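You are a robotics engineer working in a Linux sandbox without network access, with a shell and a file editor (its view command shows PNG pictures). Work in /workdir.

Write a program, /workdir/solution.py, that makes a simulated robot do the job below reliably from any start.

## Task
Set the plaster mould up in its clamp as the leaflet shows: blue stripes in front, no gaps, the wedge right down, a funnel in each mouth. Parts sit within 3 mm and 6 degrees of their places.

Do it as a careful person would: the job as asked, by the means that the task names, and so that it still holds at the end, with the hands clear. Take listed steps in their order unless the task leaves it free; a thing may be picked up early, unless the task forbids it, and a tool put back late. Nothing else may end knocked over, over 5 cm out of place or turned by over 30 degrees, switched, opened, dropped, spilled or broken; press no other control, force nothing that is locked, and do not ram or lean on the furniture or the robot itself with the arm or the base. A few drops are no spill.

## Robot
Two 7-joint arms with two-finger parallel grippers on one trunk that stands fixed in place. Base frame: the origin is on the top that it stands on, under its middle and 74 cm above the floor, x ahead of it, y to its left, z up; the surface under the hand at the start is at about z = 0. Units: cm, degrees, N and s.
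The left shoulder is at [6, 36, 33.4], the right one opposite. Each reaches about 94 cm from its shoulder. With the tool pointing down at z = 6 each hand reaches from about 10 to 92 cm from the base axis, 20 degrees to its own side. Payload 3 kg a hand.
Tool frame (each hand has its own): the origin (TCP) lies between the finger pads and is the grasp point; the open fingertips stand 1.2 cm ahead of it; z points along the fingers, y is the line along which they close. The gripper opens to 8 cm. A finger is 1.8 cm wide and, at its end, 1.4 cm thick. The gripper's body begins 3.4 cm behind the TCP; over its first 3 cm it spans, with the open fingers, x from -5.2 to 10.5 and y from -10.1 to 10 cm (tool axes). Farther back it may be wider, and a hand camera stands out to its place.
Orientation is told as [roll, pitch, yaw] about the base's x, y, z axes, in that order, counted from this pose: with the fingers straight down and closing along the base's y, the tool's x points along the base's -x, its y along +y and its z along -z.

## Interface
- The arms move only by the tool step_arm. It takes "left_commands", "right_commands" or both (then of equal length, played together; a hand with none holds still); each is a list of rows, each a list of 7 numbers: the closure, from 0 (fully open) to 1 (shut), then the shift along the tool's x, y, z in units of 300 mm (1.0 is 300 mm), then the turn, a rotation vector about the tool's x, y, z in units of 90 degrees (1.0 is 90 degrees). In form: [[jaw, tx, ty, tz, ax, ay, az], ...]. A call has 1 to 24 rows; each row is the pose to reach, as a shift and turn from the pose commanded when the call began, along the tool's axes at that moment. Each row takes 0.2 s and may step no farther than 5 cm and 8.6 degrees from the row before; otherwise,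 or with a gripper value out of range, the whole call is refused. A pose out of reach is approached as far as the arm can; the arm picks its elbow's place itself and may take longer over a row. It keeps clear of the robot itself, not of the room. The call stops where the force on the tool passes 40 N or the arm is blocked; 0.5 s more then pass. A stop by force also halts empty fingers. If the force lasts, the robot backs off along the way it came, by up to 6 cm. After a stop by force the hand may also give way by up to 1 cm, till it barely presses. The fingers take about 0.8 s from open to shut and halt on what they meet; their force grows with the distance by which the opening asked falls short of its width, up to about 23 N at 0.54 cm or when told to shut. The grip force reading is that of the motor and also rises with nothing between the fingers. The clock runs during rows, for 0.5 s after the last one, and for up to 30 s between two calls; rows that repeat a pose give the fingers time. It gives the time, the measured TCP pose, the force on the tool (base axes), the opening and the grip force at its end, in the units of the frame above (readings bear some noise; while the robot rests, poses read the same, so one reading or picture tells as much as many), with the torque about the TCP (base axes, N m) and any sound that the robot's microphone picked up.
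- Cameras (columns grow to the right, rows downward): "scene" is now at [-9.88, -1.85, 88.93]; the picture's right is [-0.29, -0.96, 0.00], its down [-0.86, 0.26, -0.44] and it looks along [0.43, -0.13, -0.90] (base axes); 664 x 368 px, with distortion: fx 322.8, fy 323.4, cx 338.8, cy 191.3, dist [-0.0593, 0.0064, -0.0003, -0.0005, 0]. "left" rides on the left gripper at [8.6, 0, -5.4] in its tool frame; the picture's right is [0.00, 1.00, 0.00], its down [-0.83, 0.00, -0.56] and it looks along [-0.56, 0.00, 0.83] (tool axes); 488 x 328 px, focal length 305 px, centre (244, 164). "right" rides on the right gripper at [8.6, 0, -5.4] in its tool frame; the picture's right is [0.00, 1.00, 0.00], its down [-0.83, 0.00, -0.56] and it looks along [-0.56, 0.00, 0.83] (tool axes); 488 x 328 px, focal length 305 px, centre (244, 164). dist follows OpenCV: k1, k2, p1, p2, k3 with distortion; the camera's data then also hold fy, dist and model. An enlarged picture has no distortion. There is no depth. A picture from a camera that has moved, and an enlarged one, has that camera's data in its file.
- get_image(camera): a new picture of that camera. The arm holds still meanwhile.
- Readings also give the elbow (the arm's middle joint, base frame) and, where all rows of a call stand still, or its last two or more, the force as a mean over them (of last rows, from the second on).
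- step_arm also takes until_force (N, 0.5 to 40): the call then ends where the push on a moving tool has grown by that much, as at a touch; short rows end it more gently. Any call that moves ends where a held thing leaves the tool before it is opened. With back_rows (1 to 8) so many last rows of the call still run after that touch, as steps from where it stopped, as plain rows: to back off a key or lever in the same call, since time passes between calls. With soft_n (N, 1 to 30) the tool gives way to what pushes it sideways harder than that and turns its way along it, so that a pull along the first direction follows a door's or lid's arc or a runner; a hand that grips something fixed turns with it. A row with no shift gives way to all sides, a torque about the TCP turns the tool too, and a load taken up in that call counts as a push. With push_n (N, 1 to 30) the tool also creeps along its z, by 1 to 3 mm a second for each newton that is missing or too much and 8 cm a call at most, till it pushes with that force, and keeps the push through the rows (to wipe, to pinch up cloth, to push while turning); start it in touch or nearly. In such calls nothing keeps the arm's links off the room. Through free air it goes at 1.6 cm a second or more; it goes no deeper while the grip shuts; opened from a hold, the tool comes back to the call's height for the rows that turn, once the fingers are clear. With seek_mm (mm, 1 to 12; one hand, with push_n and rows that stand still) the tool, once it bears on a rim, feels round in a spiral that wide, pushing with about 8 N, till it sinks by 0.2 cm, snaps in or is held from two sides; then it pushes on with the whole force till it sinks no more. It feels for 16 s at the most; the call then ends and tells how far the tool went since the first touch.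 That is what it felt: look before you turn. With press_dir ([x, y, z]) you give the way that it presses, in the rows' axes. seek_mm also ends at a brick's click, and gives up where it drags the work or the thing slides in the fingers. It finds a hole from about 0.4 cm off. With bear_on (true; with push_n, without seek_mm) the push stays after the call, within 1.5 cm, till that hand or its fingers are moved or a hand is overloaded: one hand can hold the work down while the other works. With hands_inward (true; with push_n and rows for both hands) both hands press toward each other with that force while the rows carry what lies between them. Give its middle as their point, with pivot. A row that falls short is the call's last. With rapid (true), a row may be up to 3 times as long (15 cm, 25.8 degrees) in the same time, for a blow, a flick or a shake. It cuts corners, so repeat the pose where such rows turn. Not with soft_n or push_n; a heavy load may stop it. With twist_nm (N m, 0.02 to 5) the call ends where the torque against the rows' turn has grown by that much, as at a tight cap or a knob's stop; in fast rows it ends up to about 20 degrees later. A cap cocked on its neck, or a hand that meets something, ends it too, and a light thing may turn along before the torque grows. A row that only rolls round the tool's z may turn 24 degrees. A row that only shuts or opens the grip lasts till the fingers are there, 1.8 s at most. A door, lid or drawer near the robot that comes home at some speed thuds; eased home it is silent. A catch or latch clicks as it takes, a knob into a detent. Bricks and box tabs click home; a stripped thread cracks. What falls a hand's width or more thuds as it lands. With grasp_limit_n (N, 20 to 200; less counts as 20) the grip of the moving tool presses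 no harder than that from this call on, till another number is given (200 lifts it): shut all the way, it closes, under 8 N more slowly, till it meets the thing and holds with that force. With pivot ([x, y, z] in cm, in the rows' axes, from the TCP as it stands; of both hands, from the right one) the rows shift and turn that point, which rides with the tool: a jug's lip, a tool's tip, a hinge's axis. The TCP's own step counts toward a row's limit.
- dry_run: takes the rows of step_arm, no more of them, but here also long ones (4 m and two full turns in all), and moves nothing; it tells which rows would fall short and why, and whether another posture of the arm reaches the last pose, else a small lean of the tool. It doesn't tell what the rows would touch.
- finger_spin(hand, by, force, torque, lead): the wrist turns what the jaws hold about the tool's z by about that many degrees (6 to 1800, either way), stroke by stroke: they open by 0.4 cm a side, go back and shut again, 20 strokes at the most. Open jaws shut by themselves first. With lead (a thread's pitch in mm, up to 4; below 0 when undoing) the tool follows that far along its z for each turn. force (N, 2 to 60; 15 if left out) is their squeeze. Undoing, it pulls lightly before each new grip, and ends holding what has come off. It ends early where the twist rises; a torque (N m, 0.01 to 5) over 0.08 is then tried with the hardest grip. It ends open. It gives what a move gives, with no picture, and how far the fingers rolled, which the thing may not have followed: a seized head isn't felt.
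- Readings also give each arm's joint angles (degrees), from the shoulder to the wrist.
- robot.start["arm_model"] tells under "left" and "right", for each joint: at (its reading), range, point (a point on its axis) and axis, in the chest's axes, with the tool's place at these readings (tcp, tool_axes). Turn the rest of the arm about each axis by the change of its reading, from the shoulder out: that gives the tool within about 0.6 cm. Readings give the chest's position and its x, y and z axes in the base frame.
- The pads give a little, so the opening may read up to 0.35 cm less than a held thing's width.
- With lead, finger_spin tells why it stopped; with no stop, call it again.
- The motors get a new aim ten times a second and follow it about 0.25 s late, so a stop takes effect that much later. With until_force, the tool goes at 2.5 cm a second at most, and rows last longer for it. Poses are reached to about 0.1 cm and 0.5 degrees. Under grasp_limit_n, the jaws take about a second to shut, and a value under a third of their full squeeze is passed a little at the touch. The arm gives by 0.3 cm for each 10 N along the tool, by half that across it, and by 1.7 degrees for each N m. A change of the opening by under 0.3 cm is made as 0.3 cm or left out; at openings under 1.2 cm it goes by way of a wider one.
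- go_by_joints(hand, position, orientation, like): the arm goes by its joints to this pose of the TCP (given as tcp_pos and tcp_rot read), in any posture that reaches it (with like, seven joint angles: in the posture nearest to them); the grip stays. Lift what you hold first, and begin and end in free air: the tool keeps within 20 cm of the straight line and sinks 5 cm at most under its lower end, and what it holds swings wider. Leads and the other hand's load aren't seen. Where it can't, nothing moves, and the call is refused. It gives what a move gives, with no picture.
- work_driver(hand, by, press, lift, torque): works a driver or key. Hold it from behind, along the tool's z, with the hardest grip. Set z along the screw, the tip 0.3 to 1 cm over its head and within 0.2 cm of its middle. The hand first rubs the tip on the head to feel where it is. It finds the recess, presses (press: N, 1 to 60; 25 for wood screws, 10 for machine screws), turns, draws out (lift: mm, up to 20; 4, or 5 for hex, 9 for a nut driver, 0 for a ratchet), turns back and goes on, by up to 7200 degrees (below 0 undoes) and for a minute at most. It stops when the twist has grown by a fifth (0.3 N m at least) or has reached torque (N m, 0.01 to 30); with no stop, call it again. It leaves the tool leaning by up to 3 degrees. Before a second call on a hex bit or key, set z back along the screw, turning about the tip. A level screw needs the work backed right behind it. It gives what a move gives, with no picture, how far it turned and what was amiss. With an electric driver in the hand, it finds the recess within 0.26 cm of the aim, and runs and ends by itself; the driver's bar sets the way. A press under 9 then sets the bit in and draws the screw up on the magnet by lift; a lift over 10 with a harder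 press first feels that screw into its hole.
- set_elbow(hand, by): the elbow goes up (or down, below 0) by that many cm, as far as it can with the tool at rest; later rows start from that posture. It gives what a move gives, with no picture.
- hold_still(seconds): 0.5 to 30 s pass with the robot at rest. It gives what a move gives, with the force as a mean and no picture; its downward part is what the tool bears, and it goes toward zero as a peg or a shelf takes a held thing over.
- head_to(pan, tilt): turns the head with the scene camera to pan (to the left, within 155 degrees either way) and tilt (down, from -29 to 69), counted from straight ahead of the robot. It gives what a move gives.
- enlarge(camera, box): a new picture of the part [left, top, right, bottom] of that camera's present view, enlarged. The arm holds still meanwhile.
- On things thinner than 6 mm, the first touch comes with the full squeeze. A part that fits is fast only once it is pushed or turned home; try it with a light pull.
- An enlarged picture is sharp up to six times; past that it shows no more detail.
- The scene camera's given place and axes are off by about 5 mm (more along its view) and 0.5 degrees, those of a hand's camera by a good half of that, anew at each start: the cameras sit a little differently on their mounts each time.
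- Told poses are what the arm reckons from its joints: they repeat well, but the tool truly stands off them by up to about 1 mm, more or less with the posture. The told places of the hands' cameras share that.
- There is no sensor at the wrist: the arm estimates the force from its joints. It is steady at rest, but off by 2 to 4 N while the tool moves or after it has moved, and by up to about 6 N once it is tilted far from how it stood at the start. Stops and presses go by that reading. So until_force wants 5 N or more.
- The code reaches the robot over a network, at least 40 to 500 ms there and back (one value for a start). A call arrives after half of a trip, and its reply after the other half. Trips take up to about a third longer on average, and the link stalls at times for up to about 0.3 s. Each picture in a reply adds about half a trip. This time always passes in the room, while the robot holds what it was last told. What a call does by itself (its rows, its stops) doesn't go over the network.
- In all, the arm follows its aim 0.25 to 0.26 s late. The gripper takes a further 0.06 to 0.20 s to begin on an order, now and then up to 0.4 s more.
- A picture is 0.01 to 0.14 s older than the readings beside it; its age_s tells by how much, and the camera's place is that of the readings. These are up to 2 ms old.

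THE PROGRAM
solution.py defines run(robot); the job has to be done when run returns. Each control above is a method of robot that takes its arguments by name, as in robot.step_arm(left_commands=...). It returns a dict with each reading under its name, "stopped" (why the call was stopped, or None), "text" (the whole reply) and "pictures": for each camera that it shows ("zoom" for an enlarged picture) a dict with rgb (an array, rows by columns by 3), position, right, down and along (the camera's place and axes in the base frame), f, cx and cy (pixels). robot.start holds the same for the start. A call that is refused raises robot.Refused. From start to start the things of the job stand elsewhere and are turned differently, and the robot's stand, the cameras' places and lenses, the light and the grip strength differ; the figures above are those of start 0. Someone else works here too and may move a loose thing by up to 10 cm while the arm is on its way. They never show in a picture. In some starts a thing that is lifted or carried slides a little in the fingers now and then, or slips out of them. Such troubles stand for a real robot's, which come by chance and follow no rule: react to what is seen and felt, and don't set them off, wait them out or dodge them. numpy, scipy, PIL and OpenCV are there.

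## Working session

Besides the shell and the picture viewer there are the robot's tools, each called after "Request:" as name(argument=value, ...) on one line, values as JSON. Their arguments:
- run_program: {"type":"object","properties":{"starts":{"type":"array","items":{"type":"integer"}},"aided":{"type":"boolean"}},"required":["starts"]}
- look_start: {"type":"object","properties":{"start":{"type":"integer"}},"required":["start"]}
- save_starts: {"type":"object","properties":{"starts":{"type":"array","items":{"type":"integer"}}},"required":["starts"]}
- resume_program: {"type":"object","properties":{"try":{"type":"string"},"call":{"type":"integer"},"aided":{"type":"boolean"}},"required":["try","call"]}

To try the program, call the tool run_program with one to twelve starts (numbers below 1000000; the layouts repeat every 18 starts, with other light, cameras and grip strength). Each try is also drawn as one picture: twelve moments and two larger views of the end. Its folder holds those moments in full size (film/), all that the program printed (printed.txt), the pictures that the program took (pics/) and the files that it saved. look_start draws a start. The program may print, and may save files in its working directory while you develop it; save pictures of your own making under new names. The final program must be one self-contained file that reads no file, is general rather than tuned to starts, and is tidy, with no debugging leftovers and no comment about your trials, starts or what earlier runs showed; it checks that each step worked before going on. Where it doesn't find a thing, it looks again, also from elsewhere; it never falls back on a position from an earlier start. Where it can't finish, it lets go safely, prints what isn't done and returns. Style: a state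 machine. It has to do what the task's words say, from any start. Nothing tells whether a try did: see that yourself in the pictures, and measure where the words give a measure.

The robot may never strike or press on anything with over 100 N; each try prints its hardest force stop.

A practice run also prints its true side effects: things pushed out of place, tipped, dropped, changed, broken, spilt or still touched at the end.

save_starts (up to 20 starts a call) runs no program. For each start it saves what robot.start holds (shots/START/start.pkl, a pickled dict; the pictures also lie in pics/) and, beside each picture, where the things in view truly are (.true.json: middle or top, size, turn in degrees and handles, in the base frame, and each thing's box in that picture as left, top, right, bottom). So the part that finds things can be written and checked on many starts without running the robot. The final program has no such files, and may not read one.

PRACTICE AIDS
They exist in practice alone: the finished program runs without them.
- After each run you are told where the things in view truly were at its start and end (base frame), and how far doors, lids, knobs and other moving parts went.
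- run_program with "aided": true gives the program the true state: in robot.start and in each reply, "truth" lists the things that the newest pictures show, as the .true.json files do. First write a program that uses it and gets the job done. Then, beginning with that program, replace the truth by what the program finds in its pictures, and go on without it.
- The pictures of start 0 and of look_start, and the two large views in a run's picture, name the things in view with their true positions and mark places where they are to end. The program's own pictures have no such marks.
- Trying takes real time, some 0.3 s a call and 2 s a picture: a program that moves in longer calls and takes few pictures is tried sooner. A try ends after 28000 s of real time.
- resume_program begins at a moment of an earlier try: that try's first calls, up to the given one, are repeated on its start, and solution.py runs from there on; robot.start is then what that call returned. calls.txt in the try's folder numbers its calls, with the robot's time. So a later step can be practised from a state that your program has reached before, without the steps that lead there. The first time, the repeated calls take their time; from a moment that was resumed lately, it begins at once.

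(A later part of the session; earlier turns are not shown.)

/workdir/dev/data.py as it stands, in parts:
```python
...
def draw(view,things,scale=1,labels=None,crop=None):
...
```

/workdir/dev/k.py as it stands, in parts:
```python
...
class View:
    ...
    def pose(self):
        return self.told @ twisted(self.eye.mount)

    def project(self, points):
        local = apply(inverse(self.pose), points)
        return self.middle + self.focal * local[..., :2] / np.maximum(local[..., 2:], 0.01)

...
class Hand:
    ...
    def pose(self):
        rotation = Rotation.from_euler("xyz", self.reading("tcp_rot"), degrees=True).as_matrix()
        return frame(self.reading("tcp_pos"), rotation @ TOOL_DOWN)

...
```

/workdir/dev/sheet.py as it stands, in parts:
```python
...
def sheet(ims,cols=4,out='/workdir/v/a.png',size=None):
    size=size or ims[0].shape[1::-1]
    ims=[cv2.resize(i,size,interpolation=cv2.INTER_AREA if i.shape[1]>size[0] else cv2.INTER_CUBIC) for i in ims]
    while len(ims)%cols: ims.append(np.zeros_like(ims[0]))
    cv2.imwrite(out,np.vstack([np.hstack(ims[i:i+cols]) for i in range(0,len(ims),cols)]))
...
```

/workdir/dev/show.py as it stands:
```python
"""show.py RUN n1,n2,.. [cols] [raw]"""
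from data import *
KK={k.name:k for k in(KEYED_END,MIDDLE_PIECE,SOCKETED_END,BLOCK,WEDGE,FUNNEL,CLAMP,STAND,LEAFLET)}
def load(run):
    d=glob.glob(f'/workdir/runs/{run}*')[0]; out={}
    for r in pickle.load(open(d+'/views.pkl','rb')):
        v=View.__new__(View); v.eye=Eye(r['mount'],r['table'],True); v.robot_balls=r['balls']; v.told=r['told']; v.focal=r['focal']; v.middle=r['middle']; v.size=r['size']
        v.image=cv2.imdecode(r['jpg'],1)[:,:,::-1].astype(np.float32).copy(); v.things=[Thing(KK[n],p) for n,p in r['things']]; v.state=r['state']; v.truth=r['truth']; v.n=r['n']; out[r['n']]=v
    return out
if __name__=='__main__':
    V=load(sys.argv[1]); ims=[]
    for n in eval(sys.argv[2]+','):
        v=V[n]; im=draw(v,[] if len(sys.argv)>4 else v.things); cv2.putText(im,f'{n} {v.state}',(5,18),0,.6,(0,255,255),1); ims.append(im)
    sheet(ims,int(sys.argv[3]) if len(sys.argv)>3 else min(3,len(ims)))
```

Request:
run_program(starts=[10,3,7], aided=true)

```text
start 10: the program ran to its end; ended at 743 s after 505 calls; force stops 0; side effects: none; picture: runs/013_start10/film.png
truly, at the start (base frame, cm): keyed mould end middle [20.6, 21.5, 3.9], turned 164.0 degrees; middle mould piece middle [36.1, -27.9, 3.9], turned 103.0 degrees; middle mould piece middle [29.6, 20.4, 3.9], turned -140.0 degrees; middle mould piece middle [46.8, -25.2, 3.9], turned 160.0 degrees; socketed mould end middle [38.2, 21.1, 3.9], turned -163.0 degrees; pressure block middle [23.9, -27.8, 3.5], turned -109.0 degrees; red wedge middle [26.1, -15.6, 5.7], turned -76.0 degrees; slip funnel middle [21.4, 2.7, 2.9], turned -76.0 degrees; slip funnel middle [22.6, -1.8, 2.9], turned -76.0 degrees; slip funnel middle [23.7, -6.3, 2.9], turned -76.0 degrees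; slip funnel middle [24.8, -10.7, 2.9], turned -76.0 degrees; leaflet middle [63.2, -2.5, 13.3], turned -92.0 degrees; large fountain dish middle [34.5, 49.5, 1.3], turned -90.0 degrees; middle fountain dish middle [48.5, 54.5, 1.3], turned -90.0 degrees; bud spout middle [26.5, 58.0, 1.9], turned 90.0 degrees
truly, at the end (base frame, cm): keyed mould end middle [39.5, 3.9, 5.1], turned -90.0 degrees; middle mould piece middle [39.5, -8.1, 5.1], turned -91.0 degrees; middle mould piece middle [39.4, 0.3, 5.1], turned -90.0 degrees; middle mould piece middle [39.5, -3.9, 5.1], turned -90.0 degrees; socketed mould end middle [39.4, -11.6, 5.1], turned -90.0 degrees; pressure block middle [39.5, -14.1, 4.7], turned 90.0 degrees; red wedge middle [50.8, -16.0, 2.2], turned 143.0 degrees; slip funnel middle [21.4, 2.7, 2.9], turned -76.0 degrees; slip funnel middle [22.6, -1.8, 2.9], turned -76.0 degrees; slip funnel middle [23.7, -6.2, 2.9], turned -76.0 degrees; slip funnel middle [24.8, -10.7, 2.9], turned -76.0 degrees; leaflet middle [65.3, -2.8, 13.3], turned -90.0 degrees
Trouble: the pressure block does not sit in its place.
Trouble: the wedge does not go down into its place.
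Trouble: the wedge does not go down into its place.
Trouble: step_arm was refused: -8.260200691453472 is not a number from -5 to 5.
Trouble: there is no free way for the left arm.
Trouble: there is no free way for the left arm.
Trouble: there is no free way for the left arm.
Trouble: there is no free way for the left arm.
Trouble: there is no free way for the left arm.
Trouble: there is no free way for the left arm.
Trouble: there is no free way for the left arm.
Trouble: there is no free way for the left arm.
Trouble: there is no free way for the left arm.
Trouble: there is no free way for the left arm.
Trouble: there is no free way for the left arm.
Trouble: there is no free way for the left arm.
Trouble: there is no free way for the left arm.
Trouble: there is no free way for the left arm.
Trouble: there is no free way for the left arm.
Trouble: there is no free way for the left arm.
Trouble: there is no free way for the left arm.
Trouble: there is no free way for the left arm.
Trouble: there is no free way for the left arm.
Trouble: there is no free way for the left arm.
Trouble: there is no free way for the left arm.
Trouble: there is no free way for the left arm.
Trouble: there is no free way for the left arm.
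Trouble: there is no free way for the left arm.
Trouble: there is no free way for the left arm.
Trouble: there is no free way for the left arm.
Trouble: there is no free way for the left arm.
Not done: wedge, funnel, funnel, funnel, funnel
calls 505 done 6 troubles 31 moves 8 real 676s

start 3: the program ran to its end; ended at 1868 s after 1276 calls; force stops 0; side effects: none; picture: runs/013_start3/film.png
truly, at the start (base frame, cm): keyed mould end middle [24.3, 22.0, 3.9], turned -33.0 degrees; middle mould piece middle [32.6, -29.0, 3.9], turned 159.0 degrees; middle mould piece middle [44.4, 24.0, 3.9], turned 49.0 degrees; middle mould piece middle [45.5, -43.9, 3.9], turned -77.0 degrees; socketed mould end middle [40.9, 9.8, 3.9], turned 60.0 degrees; pressure block middle [49.6, -6.3, 3.5], turned -5.0 degrees; red wedge middle [27.5, -21.4, 5.7], turned -90.0 degrees; slip funnel middle [23.6, 5.6, 2.0], turned 39.0 degrees; slip funnel middle [27.5, -7.1, 2.9], turned -90.0 degrees; slip funnel middle [27.5, -11.7, 2.9], turned -90.0 degrees; slip funnel middle [27.5, -16.3, 2.9], turned -90.0 degrees; leaflet middle [62.9, -6.7, 13.3], turned -88.0 degrees; middle fountain dish middle [48.5, 49.5, 1.3], turned -90.0 degrees; large fountain dish middle [34.5, 44.5, 1.3], turned -90.0 degrees; funnel stand middle [27.5, -11.7, 1.1], turned -90.0 degrees
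truly, at the end (base frame, cm): keyed mould end middle [39.4, -1.0, 5.1], turned -90.0 degrees; middle mould piece middle [32.6, -29.0, 3.9], turned 159.0 degrees; middle mould piece middle [44.4, 24.0, 3.9], turned 49.0 degrees; middle mould piece middle [39.5, -4.6, 5.1], turned -90.0 degrees; socketed mould end middle [40.9, 9.8, 3.9], turned 60.0 degrees; pressure block middle [49.6, -6.3, 3.5], turned -5.0 degrees; red wedge middle [27.5, -21.4, 5.7], turned -90.0 degrees; slip funnel middle [23.6, 5.6, 2.0], turned 39.0 degrees; slip funnel middle [27.5, -7.1, 2.9], turned -90.0 degrees; slip funnel middle [27.5, -11.7, 2.9], turned -90.0 degrees; slip funnel middle [27.5, -16.3, 2.9], turned -90.0 degrees
Trouble: the middle mould piece is not where it was seen.
Trouble: the middle mould piece is not where it was seen.
Trouble: the middle mould piece is not where it was seen.
Trouble: the middle mould piece is not where it was seen.
Trouble: the middle mould piece is not where it was seen.
Trouble: the middle mould piece is not where it was seen.
Trouble: the middle mould piece is not where it was seen.
Trouble: the middle mould piece is not where it was seen.
Trouble: the middle mould piece is not where it was seen.
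Trouble: the middle mould piece is not where it was seen.
Trouble: the middle mould piece is not where it was seen.
Trouble: the middle mould piece has been moved.
Trouble: the middle mould piece is not where it was seen.
Trouble: the middle mould piece is not where it was seen.
Trouble: the middle mould piece is not where it was seen.
Trouble: the middle mould piece is not where it was seen.
Trouble: the middle mould piece is not where it was seen.
Trouble: the middle mould piece is not where it was seen.
Trouble: the middle mould piece is not where it was seen.
Trouble: the middle mould piece is not where it was seen.
Trouble: the middle mould piece is not where it was seen.
Trouble: the middle mould piece has been moved.
Trouble: the middle mould piece is not where it was seen.
Trouble: the middle mould piece is not where it was seen.
Trouble: the middle mould piece is not where it was seen.
Trouble: the middle mould piece is not where it was seen.
Trouble: the middle mould piece is not where it was seen.
Trouble: the middle mould piece is not where it was seen.
Trouble: the middle mould piece is not where it was seen.
Trouble: the middle mould piece is not where it was seen.
Trouble: the middle mould piece is not where it was seen.
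Not done: middle mould piece, middle mould piece, socketed mould end, pressure block, wedge, funnel, funnel, funnel, funnel
calls 1276 done 2 troubles 31 moves 4 real 1472s

start 7: the program ran to its end; ended at 1481 s after 1130 calls; force stops 0; side effects: none; picture: runs/013_start7/film.png
truly, at the start (base frame, cm): keyed mould end middle [36.8, 12.5, 3.9], turned -173.0 degrees; middle mould piece middle [24.5, -3.4, 3.9], turned 9.0 degrees; middle mould piece middle [48.4, 4.0, 3.9], turned 44.0 degrees; middle mould piece middle [20.2, -38.8, 3.9], turned -8.0 degrees; socketed mould end middle [28.5, 24.8, 3.9], turned -97.0 degrees; pressure block middle [50.1, -26.0, 3.5], turned -106.0 degrees; red wedge middle [30.9, -35.0, 5.7], turned -87.0 degrees; slip funnel middle [29.6, 9.4, 2.0], turned -25.0 degrees; slip funnel middle [30.3, -20.8, 2.9], turned -87.0 degrees; slip funnel middle [30.5, -25.4, 2.9], turned -87.0 degrees; slip funnel middle [30.7, -30.0, 2.9], turned -87.0 degrees; leaflet middle [64.8, -7.2, 13.3], turned -90.0 degrees; funnel stand middle [30.5, -25.4, 1.1], turned -87.0 degrees
truly, at the end (base frame, cm): keyed mould end middle [39.5, -1.0, 5.1], turned -90.0 degrees; middle mould piece middle [13.6, 0.2, 2.3], turned 130.0 degrees; middle mould piece middle [39.6, -4.7, 5.1], turned -90.0 degrees; middle mould piece middle [20.2, -38.8, 3.9], turned -8.0 degrees; socketed mould end middle [46.0, -39.0, 3.9], turned -90.0 degrees; pressure block middle [50.1, -26.0, 3.5], turned -106.0 degrees; red wedge middle [30.9, -35.0, 5.7], turned -87.0 degrees; slip funnel middle [29.6, 9.4, 2.0], turned -25.0 degrees; slip funnel middle [30.3, -20.8, 2.9], turned -87.0 degrees; slip funnel middle [30.5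, -25.4, 2.9], turned -87.0 degrees; slip funnel middle [30.7, -30.0, 2.9], turned -87.0 degrees
on its way: stopped (left hand): the held thing left the tool; the commanded pose is now the measured one.
Trouble: the keyed mould end slipped from the jaws.
Trouble: the keyed mould end is not where it was seen.
Trouble: the left arm was stopped on its way: stopped (left hand): the held thing left the tool; the commanded pose is now the measured one.
Trouble: go_by_joints was refused: it found no way there; nothing moved.
Trouble: go_by_joints was refused: it found no way there; nothing moved.
Trouble: go_by_joints was refused: it found no way there; nothing moved.
Trouble: go_by_joints was refused: it found no way there; nothing moved.
Trouble: go_by_joints was refused: it found no way there; nothing moved.
Trouble: go_by_joints was refused: it found no way there; nothing moved.
Trouble: go_by_joints was refused: it found no way there; nothing moved.
Trouble: go_by_joints was refused: it found no way there; nothing moved.
Trouble: go_by_joints was refused: it found no way there; nothing moved.
Trouble: go_by_joints was refused: it found no way there; nothing moved.
Trouble: go_by_joints was refused: it found no way there; nothing moved.
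Trouble: go_by_joints was refused: it found no way there; nothing moved.
Trouble: go_by_joints was refused: it found no way there; nothing moved.
Trouble: go_by_joints was refused: it found no way there; nothing moved.
Trouble: go_by_joints was refused: it found no way there; nothing moved.
Trouble: go_by_joints was refused: it found no way there; nothing moved.
Trouble: go_by_joints was refused: it found no way there; nothing moved.
Trouble: go_by_joints was refused: it found no way there; nothing moved.
Trouble: go_by_joints was refused: it found no way there; nothing moved.
Trouble: go_by_joints was refused: it found no way there; nothing moved.
Trouble: go_by_joints was refused: it found no way there; nothing moved.
Trouble: go_by_joints was refused: it found no way there; nothing moved.
Trouble: go_by_joints was refused: it found no way there; nothing moved.
Trouble: go_by_joints was refused: it found no way there; nothing moved.
Trouble: go_by_joints was refused: it found no way there; nothing moved.
Trouble: go_by_joints was refused: it found no way there; nothing moved.
Trouble: go_by_joints was refused: it found no way there; nothing moved.
Not done: middle mould piece, middle mould piece, socketed mould end, pressure block, wedge, funnel, funnel, funnel, funnel
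calls 1130 done 2 troubles 31 moves 33 real 1127s
```

```bash
cd /workdir; n=$(grep -n 'step5' runs/013_start10/log.txt | head -1 | cut -d: -f1); tail -n +$n runs/013_start10/log.txt | cut -c1-170 | grep -v ' look F\|identify\|agreement' | awk '/== survey/{s=1} /== choose/{s=0} !s' | head -130
```

```text
  0s step5 left pressu[ 33.42 -15.7    0.2 ][  0.    0.1 161.8] final=True cost6.3 grasp[0.5 0.  5.5] z[-0.17  0.   -0.98] x[-0.98  0.    0.17]
== examine #247
  #248 t405 go_b l 2.0  p[27.03, -26.29, 15.34] r[-0.1, -1.8, -153.0] F[3.5, -0.9, 0.1] w7.59  
  #251 t410 go_b l 1.0  p[26.29, -33.26, 13.87] r[0.2, -13.8, 115.9] F[2.4, -2.1, 2.3] w7.59  
   pressu[ 33.38 -15.76   0.03][  0.3   0.6 160.9]  ERR[-0.05  0.   -0.17] dyaw-179.8 pressu tilt0
== choose #253
  1s step5 left pressu[ 33.38 -15.76   0.03][  0.3   0.6 160.9] final=True cost6.2 grasp[0.5 0.  5.5] z[-0.17  0.   -0.98] x[-0.98  0.    0.17]
== approach #253
  #254 t414 go_b l 2.0  p[28.83, -29.36, 10.56] r[4.3, -5.5, 97.3] F[3.3, -1.5, 1.1] w7.59  
  #255 t415 go_b l 1.0  p[24.0, -27.35, 14.25] r[0.2, 10.4, 71.3] F[2.3, -0.4, 0.0] w7.59  
  #256 t416 step l [0 0 0]  p[24.02, -27.36, 14.3] r[0.4, 10.5, 71.3] F[3.3, -0.7, 0.5] w7.59  
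  #257 t417 step l [-0.04  0.   -0.03] {'until_force': 8} p[24.03, -27.27, 14.33] r[0.4, 10.5, 71.3] F[3.5, -1.0, 0.7] w7.59  
  #260 t423 step l [-1.62 -0.09  8.85] {'until_force': 8} p[24.02, -27.33, 5.35] r[0.4, 10.5, 70.7] F[3.3, 0.0, 1.0] w7.59  
  #263 t425 step l [-0.11 -0.01 -0.  ] {'until_force': 8} p[24.18, -27.21, 5.34] r[0.4, 10.5, 71.7] F[2.5, 0.5, 0.2] w7.59  
   pressu[ 33.3  -15.7    0.03][  0.3   0.6 161.1]  ERR[ 0.02  0.09 -0.17] dyaw-179.6 pressu tilt0
== grip #263
  #264 t427 step l [0 0 0]  p[24.15, -27.21, 5.33] r[0.4, 10.5, 71.6] F[2.4, 0.3, 0.2] w5.61  
  #265 t429 step l [ 0.46  0.02 -2.46] {'until_force': 15} p[24.11, -27.16, 7.83] r[0.4, 10.4, 71.6] F[2.3, -1.2, -0.6] w5.61  
  #266 t431 step l [ 1.17  0.04 -6.39]  p[24.08, -27.2, 14.34] r[0.4, 10.4, 71.7] F[3.2, -1.1, -1.7] w5.61  
== carry #266
   hold d [-0.02  0.01  0.04] [0.4 0.3 0.1]  ERR[ 0.08  0.1  -0.21] dyaw-179.5 pressu tilt0
  #269 t437 go_b l 3.0  p[36.73, -0.68, 46.88] r[0.0, 0.0, -80.9] F[4.1, 0.1, -0.2] w5.61  
  #270 t439 go_b l 3.0  p[39.5, -15.29, 17.98] r[0.0, 10.3, -89.7] F[2.8, -0.2, 1.2] w5.61  
== lower #270
   hold d [ 0.06 -0.02  0.06] [-0.3 -1.1  0.2]  ERR[-0.02 -0.04 -0.29] dyaw-180.0 pressu tilt0
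  #273 t441 step l [-0.05  0.05 -0.01] {'until_force': 8} p[39.6, -15.31, 17.96] r[0.0, 10.8, -89.7] F[2.7, -0.2, 0.5] w5.61  
  #274 t443 step l [-0.43 -0.05  2.18] {'until_force': 8} p[39.52, -15.38, 15.74] r[0.4, 10.8, -89.6] F[2.6, 0.1, 0.0] w5.61  
   hold d [-0.  0. -0.] [ 0.   0.2 -0.1]  ERR[ 0.02 -0.12 -0.23] dyaw-179.9 pressu tilt0
  #277 t445 step l [0.05 0.02 0.01] {'until_force': 8} p[39.54, -15.26, 15.74] r[-0.1, 10.8, -89.7] F[3.0, 0.9, -0.1] w5.61  
  #278 t449 step l [-1.32  0.02  6.57] {'until_force': 8} p[39.55, -15.37, 9.07] r[0.4, 10.8, -89.6] F[1.3, -2.9, -1.5] w5.61  
   hold d [ 0.01 -0.   -0.06] [ 0.1 -1.3 -0. ]  ERR[ 0.04 -0.16 -0.25] dyaw-179.8 pressu tilt0
  #281 t451 step l [0.03 0.05 0.01] {'until_force': 8} p[39.63, -15.35, 9.08] r[0.5, 11.8, -89.1] F[2.3, -2.5, -1.7] w5.61  
  #282 t455 step l [-0.55 -0.05  2.69] {'until_force': 8} p[39.59, -15.36, 6.57] r[0.0, 11.9, -89.1] F[0.5, -0.7, 4.6] w5.61  
   clamp [39.4   5.62 -0.08] -89.47
== slide #282
  #283 t459 step l [1.37 0.01 0.29] {'until_force': 12} p[39.55, -14.62, 6.54] r[0.0, 11.5, -89.7] F[3.1, -3.3, 1.8] w5.61 stopped in row 17 (left hand): the force on the
== release #283
  #284 t460 step l [0 0 0]  p[39.56, -14.65, 6.42] r[-0.1, 12.1, -89.2] F[2.6, -2.9, -0.3] w7.59  
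  #285 t462 step l [ 1.89 -0.02 -8.8 ]  p[39.53, -14.56, 15.42] r[-0.1, 12.0, -89.2] F[2.5, -1.4, 1.0] w7.59  
== verify #285
    in_place pressu[19.71  0.12  0.78][1.1 0.7 0.5] 0.54  ERR[ 0.07 -0.04 -0.49] dyaw-179.3 pressu tilt0
!! Trouble: the pressure block does not sit in its place.
== recover #287
  #288 t466 step l [ 0.55 -0.   -2.55] {'until_force': 15} p[39.53, -14.61, 17.99] r[-0.1, 12.1, -89.2] F[3.4, -1.0, -0.8] w7.59  
  #289 t467 step l [0 0 0]  p[39.53, -14.61, 18.0] r[-0.1, 12.1, -89.2] F[3.4, -0.8, -1.2] w7.99  
  #290 t468 step r [0 0 0]  p[40.97, -42.16, 58.94] r[-1.6, -4.8, 10.2] F[-2.0, -0.1, 0.7] w7.99  
== choose #315
  1s step5 left pressu[19.71  0.12  0.78][1.1 0.7 0.5] final=True cost5.6 grasp[0.5 0.  5.5] z[-0.09  0.   -1.  ] x[-1.    0.    0.09]
== examine #315
  #316 t496 go_b r 0.0  p[40.98, -42.2, 58.97] r[-1.6, -4.9, 10.0] F[-1.2, -0.5, -2.4] w7.99  
  #317 t500 go_b l 1.0  p[54.06, 13.95, 40.61] r[-0.5, -2.8, 3.1] F[3.3, -1.1, 1.7] w7.99  
  #318 t501 go_b l 1.0  p[36.06, -14.99, 16.09] r[0.1, -2.1, 15.7] F[3.2, -0.9, -0.2] w7.99  
  #321 t511 go_b l 2.0  p[42.29, -16.49, 16.22] r[0.0, -1.8, 134.9] F[2.9, -0.3, 0.5] w7.99  
   pressu[19.71  0.03  1.08][-0.  -0.1 -0.1]  ERR[ 0.05  0.   -0.19] dyaw-179.8 pressu tilt0
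== choose #323
  1s step5 right pressu[19.71  0.03  1.08][-0.  -0.1 -0.1] final=True cost5.3 grasp[0.5 0.  5.5] z[ 0.  0. -1.] x[ 1. -0.  0.]
== approach #323
  #324 t516 go_b l 4.0  p[56.6, 15.12, 41.86] r[1.5, 1.1, -117.3] F[1.7, -0.4, 0.9] w7.99  
  #325 t519 go_b l 1.0  p[40.98, 42.17, 58.98] r[1.6, -4.9, -9.7] F[2.9, 0.2, 0.4] w7.99  
  #326 t521 go_b r 1.0  p[39.56, -14.51, 15.47] r[-0.1, 0.2, 90.5] F[0.1, -0.2, 1.4] w7.99  
  #327 t522 step r [0 0 0]  p[39.52, -14.52, 15.54] r[-0.1, 0.1, 90.4] F[-2.0, 0.6, 0.4] w7.59  
  #328 t523 step r [-0.02 -0.03  0.03] {'until_force': 8} p[39.54, -14.52, 15.5] r[0.4, -0.3, 90.0] F[0.6, -0.2, -0.6] w7.59  
  #331 t529 step r [-0.14 -0.15  9.  ] {'until_force': 8} p[39.75, -14.32, 6.44] r[0.0, -0.2, 90.5] F[-0.1, 0.2, 1.1] w7.59  
  #334 t531 step r [ 0.    0.14 -0.05] {'until_force': 8} p[39.56, -14.3, 6.54] r[0.0, 0.2, 90.0] F[-1.8, 0.6, 1.0] w7.59  
   pressu[19.54  0.08  1.08][-0.  -0.1 -0.3]  ERR[ 0.1   0.18 -0.19] dyaw180.0 pressu tilt0
== grip #334
  #335 t533 step r [0 0 0]  p[39.56, -14.31, 6.53] r[0.1, 0.2, 90.0] F[-1.5, 0.8, 1.0] w5.61  
  #336 t535 step r [ 0.01  0.   -2.5 ] {'until_force': 15} p[39.53, -14.31, 9.01] r[0.0, 0.3, 89.9] F[-1.5, -1.8, -1.6] w5.61  
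  #337 t537 step r [ 0.03  0.   -6.5 ]  p[39.51, -14.33, 15.53] r[0.0, 0.3, 90.0] F[0.5, -0.7, -1.2] w5.61  
== carry #337
   hold d [ 0.06 -0.07 -0.25] [ 0.1 -0.3 -0.2]  ERR[0.09 0.13 0.06] dyaw-179.8 pressu tilt0
  #340 t539 go_b r 1.0  p[39.51, -15.2, 18.1] r[-0.1, -0.2, 90.1] F[-1.2, -0.2, 0.2] w5.61  
== lower #340
   hold d [-0.01  0.   -0.01] [ 0.  0. -0.]  ERR[0.08 0.14 0.06] dyaw-179.7 pressu tilt0
  #343 t542 step r [-0.03 -0.05  0.  ] {'until_force': 8} p[39.51, -15.23, 18.07] r[0.5, 0.3, 90.0] F[-1.8, -0.1, 1.0] w5.61  
  #344 t543 step r [-0.05 -0.07  2.67] {'until_force': 8} p[39.65, -15.09, 15.43] r[0.1, 0.4, 90.0] F[-1.7, -0.6, 1.3] w5.61  
   hold d [ 0.02 -0.    0.02] [-0.  -0.1 -0. ]  ERR[0.03 0.15 0.1 ] dyaw-179.7 pressu tilt0
  #347 t546 step r [0.07 0.12 0.  ] {'until_force': 8} p[39.57, -15.2, 15.42] r[0.0, -0.1, 90.0] F[0.1, -0.5, -0.5] w5.61  
  #348 t549 step r [-0.03  0.03  6.68] {'until_force': 8} p[39.52, -15.17, 8.8] r[0.1, 0.3, 90.0] F[-0.8, -1.9, 0.9] w5.61  
   hold d [ 0.02 -0.    0.01] [ 0. -1.  0.]  ERR[0.09 0.19 0.03] dyaw-179.7 pressu tilt0
  #351 t551 step r [-0.    0.01 -0.  ] {'until_force': 8} p[39.49, -15.15, 8.75] r[0.3, 1.4, 90.0] F[-0.3, -0.8, 0.3] w5.61  
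  #352 t556 step r [-0.05 -0.04  2.48] {'until_force': 8} p[39.54, -15.18, 6.57] r[0.1, 1.1, 90.0] F[-0.7, -0.6, -0.9] w5.61 stopped in row 16 (right hand): the force on 
   clamp [39.45  5.64  0.13] -89.64
== slide #352
  #353 t560 step r [-1.4   0.01 -0.03] {'until_force': 12} p[39.49, -14.29, 6.55] r[0.1, 0.9, 89.8] F[-2.0, -1.1, 2.0] w5.61 stopped in row 18 (right hand): the force on 
== release #353
  #354 t561 step r [0 0 0]  p[39.49, -14.28, 6.54] r[0.1, 1.4, 89.8] F[-0.4, -1.1, 0.5] w7.59  
  #355 t563 step r [ 0.22  0.02 -9.  ]  p[39.42, -14.31, 15.56] r[0.1, 1.5, 89.8] F[-0.8, -0.7, -0.5] w7.59  
== verify #355
    in_place pressu[19.4  -0.01  0.8 ][ 0.2  0.  -0.3] 0.42  ERR[ 0.09  0.2  -0.31] dyaw-179.8 pressu tilt0
   clamp [39.45  5.57  0.12] -89.54
== choose #357
  1s step6 left wedge[ 19.66 -13.94   0.42][-0.  -0.1 13.1] final=True cost0.5 grasp[1.31 0.   8.4 ] z[ 0.  0. -1.] x[-1.  0.  0.]
== examine #357
  #358 t568 go_b r 1.0  p[40.97, -42.22, 59.03] r[-1.6, -5.0, 10.1] F[0.2, 0.9, -0.2] w7.59  
  #359 t570 go_b l 0.0  p[50.35, 12.76, 39.69] r[3.8, -0.6, -65.5] F[1.7, -0.5, 0.7] w7.99  
  #360 t572 go_b l 1.0  p[27.93, -12.6, 17.53] r[0.0, -1.6, -121.3] F[2.8, -1.7, 0.6] w7.99  
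  #363 t577 go_b l 3.0  p[31.24, -18.76, 16.29] r[-0.2, -13.8, 149.7] F[1.7, 0.7, 0.5] w7.99  
   wedge[ 19.67 -13.98   0.27][-0.2 -0.2 14.1]  ERR[-0.   -0.05 -0.15] dyaw0.5 red we tilt0
== choose #365
  1s step6 left wedge[ 19.67 -13.98   0.27][-0.2 -0.2 14.1] final=True cost0.9 grasp[1.31 0.   8.4 ] z[ 0.  0. -1.] x[-1.  0.  0.]
== approach #365
  #366 t584 go_b l 3.0  p[26.07, -15.54, 17.76] r[-0.3, -0.1, -75.6] F[3.4, -0.2, -0.4] w7.99  
  #367 t585 step l [0 0 0]  p[26.07, -15.54, 17.75] r[-0.3, -0.1, -75.6] F[3.5, 0.1, 0.0] w6.01  
  #368 t586 step l [ 0.01  0.01 -0.  ] {'until_force': 8} p[26.06, -15.55, 17.75] r[-0.3, -0.1, -75.6] F[3.3, 0.0, -0.2] w6.01  
  #371 t592 step l [0.03 0.04 9.  ] {'until_force': 8} p[26.17, -15.49, 8.78] r[0.1, -0.1, -75.2] F[2.9, 1.2, -0.4] w6.01  
  #374 t594 step l [-0.04 -0.03  0.01] {'until_force': 8} p[26.13, -15.6, 8.77] r[0.0, -0.1, -70.3] F[3.2, -1.0, -0.1] w6.01  
   wedge[ 19.7  -14.03   0.27][-0.2 -0.2 19.3]  ERR[ 0.08 -0.04 -0.15] dyaw5.7 red we tilt0
== grip #374
  #375 t596 step l [0 0 0]  p[26.13, -15.6, 8.76] r[0.0, -0.2, -70.3] F[3.2, -0.9, 0.0] w4.49  
  #376 t598 step l [-0.01  0.   -2.5 ] {'until_force': 15} p[26.13, -15.56, 11.25] r[0.0, -0.2, -70.3] F[2.4, -1.1, -1.0] w4.49  
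  #377 t599 step l [-0.02  0.   -6.5 ]  p[26.09, -15.5, 17.77] r[0.0, -0.1, -70.3] F[3.2, -0.9, -0.7] w4.42  
== carry #377
   hold d [ 0.14 -0.    0.01] [ 0.  -1.2  0.6]  ERR[ 0.   -0.06 -0.17] dyaw1.1 red we tilt1
  #380 t602 go_b l 1.0  p[39.69, -16.4, 29.37] r[-0.2, 0.1, -89.4] F[2.8, -0.9, 0.0] w4.42  
  #381 t603 go_b l 1.0  p[39.62, -16.41, 22.36] r[-0.1, 0.0, -89.4] F[4.0, 0.3, -0.1] w4.42  
== lower #381
   hold d [ 0.01 -0.   -0.02] [0.  0.  0.3]  ERR[ 0.03 -0.04 -0.11] dyaw0.7 red we tilt1
  #384 t606 step l [ 0.02 -0.04  0.  ] {'until_force': 8} p[39.63, -16.42, 22.33] r[0.1, 1.6, -88.9] F[4.5, 0.3, 0.1] w4.42  
  #385 t608 step l [-0.04 -0.03  2.51] {'until_force': 8} p[39.6, -16.38, 19.87] r[0.0, 1.0, -88.8] F[4.1, -0.3, -1.7] w4.42  
   hold d [-0.   -0.    0.06] [ 0.  -0.1  0.2]  ERR[-0.   -0.06 -0.18] dyaw0.1 red we tilt0
  #388 t610 step l [0.07 0.1  0.  ] {'until_force': 8} p[39.71, -16.3, 19.85] r[0.1, 1.5, -88.3] F[3.0, -0.7, -0.9] w4.42  
  #389 t612 step l [-0.18 -0.01  6.59] {'until_force': 8} p[39.7, -16.31, 16.36] r[0.1, 1.5, -88.3] F[3.9, -1.6, -0.2] w4.39 stopped in row 10 (left hand): the force on t
!! Trouble: the wedge does not go down into its place.
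== recover #389
  #390 t614 step l [ 0.04  0.   -1.64] {'until_force': 15} p[39.66, -16.31, 18.03] r[0.2, 1.4, -88.8] F[3.2, -0.4, 0.0] w4.39  
  #391 t615 step r [0 0 0]  p[41.02, -42.16, 58.97] r[-1.7, -5.0, 10.1] F[-0.1, -0.3, -0.5] w7.99  
== replan #391
  0s step6 left wedge[19.42 -0.1  11.74][-0.1 -0.4 -0.3] final=True cost0.0 grasp[1.46 0.01 8.45] z[-0.02  0.   -1.  ] x[-1.   -0.02  0.02]
== carry #391
```

View /workdir/runs/013_start10/film.png

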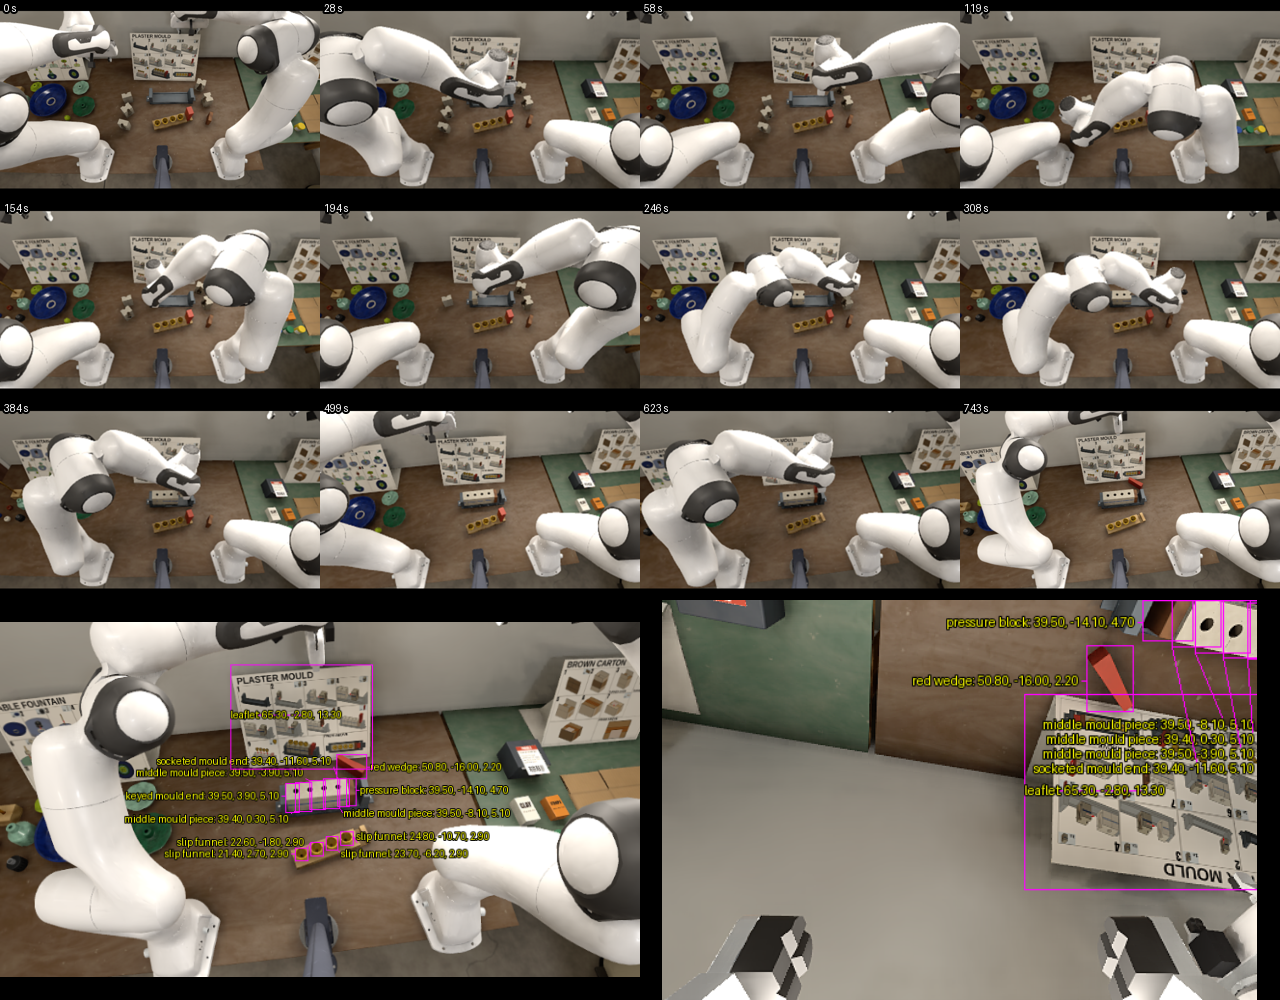

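```bash
cd /workdir; n=$(grep -n '== carry #391' runs/013_start10/log.txt | head -1 | cut -d: -f1); tail -n +$n runs/013_start10/log.txt | cut -c1-170 | grep -v ' look F\|identify\|agreement' | head -60; cd dev; python3 show.py 013_start10 287,357,373,383,387,350 3
```

```text
== carry #391
   hold d [-0.01 -0.01 -0.12] [ 0.   2.1 -0.7]  ERR[ 0.04 -0.06 -0.08] dyaw-0.3 red we tilt2
  #394 t618 go_b l 1.0  p[39.67, -16.45, 22.38] r[0.1, 1.4, -88.8] F[3.3, -2.1, -0.2] w4.39  
== lower #394
   hold d [ 0.    0.01 -0.02] [-0.  -0.2 -0.4]  ERR[-0.04 -0.03 -0.12] dyaw0.1 red we tilt2
  #397 t620 step l [1.88 0.07 0.05] {'until_force': 8} p[39.71, -14.57, 22.37] r[-0.1, -0.6, -89.2] F[2.0, -1.2, 0.1] w4.39  
  #398 t622 step l [-0.    0.    1.99] {'until_force': 8} p[39.74, -14.61, 20.38] r[-0.1, -0.5, -89.7] F[4.0, 0.3, 0.7] w4.39  
   hold d [0.   0.   0.04] [ 0.   0.1 -0.1]  ERR[-0.01 -0.07 -0.17] dyaw0.3 red we tilt1
  #401 t625 step l [ 1.39  0.16 -0.01] {'until_force': 8} p[39.88, -13.23, 20.43] r[0.4, -0.6, -89.7] F[2.9, -0.7, 1.8] w4.39  
  #402 t627 step l [ 0.07 -0.04  5.84] {'until_force': 8} p[39.9, -13.25, 17.2] r[0.4, -0.6, -89.7] F[3.1, -0.3, 0.9] w4.39 stopped in row 9 (left hand): the force on the
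!! Trouble: the wedge does not go down into its place.
== recover #402
  #403 t628 step l [-0.01  0.01 -0.8 ] {'until_force': 15} p[39.92, -13.18, 18.0] r[0.4, -0.6, -89.7] F[3.1, -0.9, 0.5] w4.39  
  #404 t629 step r [0 0 0]  p[41.02, -42.16, 58.97] r[-1.7, -5.0, 10.1] F[0.2, -0.2, -0.7] w7.99  
== replan #404
  0s step6 left wedge[11.87 -0.18 14.94][-0.2  0.1 -0.1] final=True cost1.0 grasp[1.46 0.02 8.35] z[ 0.01  0.   -1.  ] x[-1.   -0.   -0.01]
== carry #404
   hold d [0.01 0.   0.07] [ 0.2  0.1 -0.3]  ERR[ 0.   -0.03 -0.24] dyaw0.5 red we tilt1
  #407 t634 go_b l 1.0  p[39.88, -14.24, 30.12] r[0.3, -0.6, -89.7] F[3.1, -0.4, 0.0] w4.39  
  #408 t635 go_b l 1.0  p[39.88, -14.27, 23.15] r[0.4, -0.6, -89.8] F[2.2, -1.0, -1.1] w4.39  
== lower #408
   hold d [-0.   -0.   -0.02] [-0.   0.   0.1]  ERR[-0.04 -0.   -0.23] dyaw0.3 red we tilt1
  #411 t640 step l [ 7.5   1.01 -0.07] {'until_force': 8} p[40.79, -6.76, 23.14] r[0.3, -0.6, -89.7] F[2.3, -0.3, 0.0] w4.39  
  #412 t643 step l [-0.05  0.11 -6.86] {'until_force': 8} p[40.94, -6.74, 30.03] r[0.3, -0.6, -89.7] F[1.3, -1.0, -0.9] w4.39  
   hold d [-0.    0.   -0.06] [ 0.  -0.  -0.1]  ERR[ 0.02 -0.02 -0.13] dyaw0.4 red we tilt1
  #415 t656 step l [ 0.46 32.47  0.17] {'until_force': 8} p[65.0, -6.17, 29.97] r[0.1, -0.5, -89.3] F[1.1, 0.0, 0.0] w4.39 stopped in row 19 (left hand): the force on the
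  #416 t657 step l [ -0.3    8.44 -20.25] {'until_force': 8} p[64.97, -6.15, 30.14] r[0.4, -0.6, -89.2] F[-3.1, 1.3, 2.4] w4.39 stopped in row 2 (left hand): the force on
   hold d [-0.    0.    0.02] [ 0.2 -0.  -0.1]  ERR[-0.05 -0.   -0.13] dyaw-0.0 red we tilt1
  REFUSED 419 step_arm was refused: -8.260200691453472 is not a number from -5 to 5
!! Trouble: step_arm was refused: -8.260200691453472 is not a number from -5 to 5.
== recover #419
  #420 t659 step r [0 0 0]  p[41.02, -42.16, 58.97] r[-1.7, -5.0, 10.1] F[-0.4, -0.7, 0.1] w7.99  
== replan #420
  0s step6 left wedge[8.81e+08 8.87e+11 3.71e+09][-0.2  0.1  0.5] final=True cost1.0 grasp[1.46 0.01 8.35] z[ 0.01  0.01 -1.  ] x[-1.    0.   -0.01]
== carry #420
   hold d [-0.  0.  0.] [-0. -0. -0.]  ERR[-0.05 -0.   -0.15] dyaw0.1 red we tilt1
!! Trouble: there is no free way for the left arm.
== recover #422
  #423 t662 step r [0 0 0]  p[41.02, -42.16, 58.97] r[-1.7, -5.0, 10.1] F[-0.4, -0.7, 0.0] w7.99  
== replan #423
  0s step6 left wedge[8.81e+08 8.87e+11 3.71e+09][-0.2  0.1  0.7] final=True cost1.0 grasp[1.46 0.01 8.36] z[ 0.01  0.01 -1.  ] x[-1.    0.01 -0.01]
== carry #423
   hold d [-0.  0.  0.] [-0.  0. -0.]  ERR[-0.05 -0.02 -0.15] dyaw0.1 red we tilt1
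!! Trouble: there is no free way for the left arm.
== recover #425
  #426 t665 step r [0 0 0]  p[41.02, -42.16, 58.97] r[-1.7, -5.0, 10.1] F[-0.4, -0.6, 0.2] w7.99  
== replan #426
  0s step6 left wedge[8.81e+08 8.87e+11 3.71e+09][-0.2  0.   0.7] final=True cost1.0 grasp[1.46 0.01 8.36] z[ 0.01  0.01 -1.  ] x[-1.    0.01 -0.01]
== carry #426
   hold d [0. 0. 0.] [-0. -0. -0.]  ERR[-0.05  0.   -0.15] dyaw0.1 red we tilt1
!! Trouble: there is no free way for the left arm.
== recover #428
  #429 t668 step r [0 0 0]  p[41.02, -42.16, 58.97] r[-1.7, -5.0, 10.1] F[-0.4, -0.7, 0.2] w7.99  
== replan #429
  0s step6 left wedge[8.81e+08 8.87e+11 3.71e+09][-0.2  0.1  0.6] final=True cost1.0 grasp[1.46 0.01 8.36] z[ 0.01  0.01 -1.  ] x[-1.    0.01 -0.01]
== carry #429
   hold d [0. 0. 0.] [-0. -0. -0.]  ERR[-0.05 -0.02 -0.15] dyaw0.2 red we tilt1
!! Trouble: there is no free way for the left arm.
== recover #431
  #432 t671 step r [0 0 0]  p[41.02, -42.16, 58.97] r[-1.7, -5.0, 10.1] F[-0.3, -0.7, 0.2] w7.99  
```

View /workdir/v/a.png

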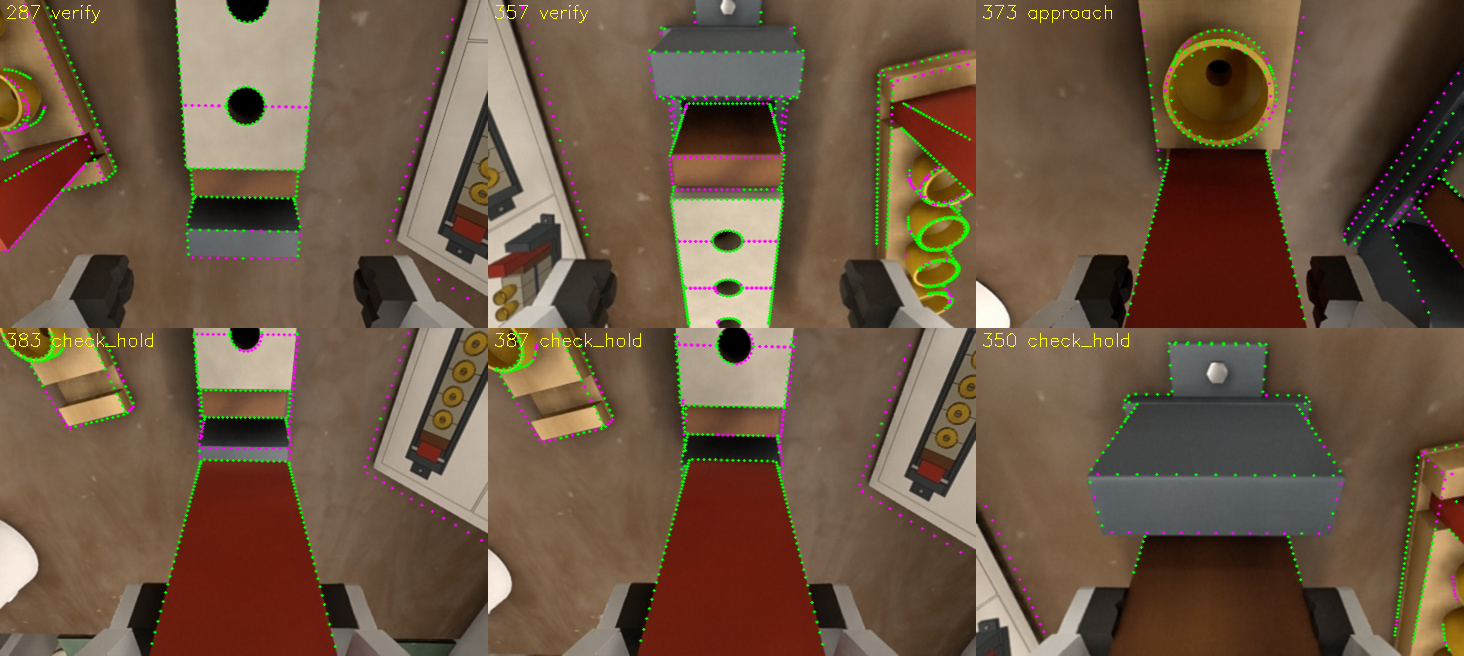

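```bash
cd /workdir/dev; cat > crop.py <<'E'
"""crop.py RUN n1,n2 kindprefix [raw] [halfsize cm]"""
from show import *
V=load(sys.argv[1]); ims=[]
for n in eval(sys.argv[2]+','):
    v=V[n]; c=[t for t in v.things if t.kind.name.startswith(sys.argv[3])]
    t=min(c,key=lambda t:np.linalg.norm(v.project(t.centre)-v.middle)); h=float(sys.argv[5]) if len(sys.argv)>5 else 5
    u=v.project(t.centre); r=h*v.focal/np.linalg.norm(t.centre-v.pose[:3,3]); s=180/r
    im=draw(v,[] if sys.argv[4:5]==['raw'] else v.things,scale=s)
    im=cv2.getRectSubPix(im,(360,360),tuple(map(float,u*s))); im=(255*(im/255.)**.7).astype('uint8'); cv2.putText(im,f'{n} {v.state}',(5,18),0,.6,(0,255,255),1); ims.append(im)
sheet(ims,min(4,len(ims)))
E
python3 crop.py 013_start10 250,253,320,323,357,287,259,330 pres raw; grep -o '"name": "pressure block[^}]*' ../shots/10/pics/000_scene.true.json | cut -c1-200
```

```text
"name": "pressure block", "centre": [23.9, -27.8, 3.5], "size": [2.0, 5.6, 7.0], "yaw": -109.0, "tilt": 0, "foot_top_z": [0.0, 7.0], "box": [426, 208, 443, 237]
```

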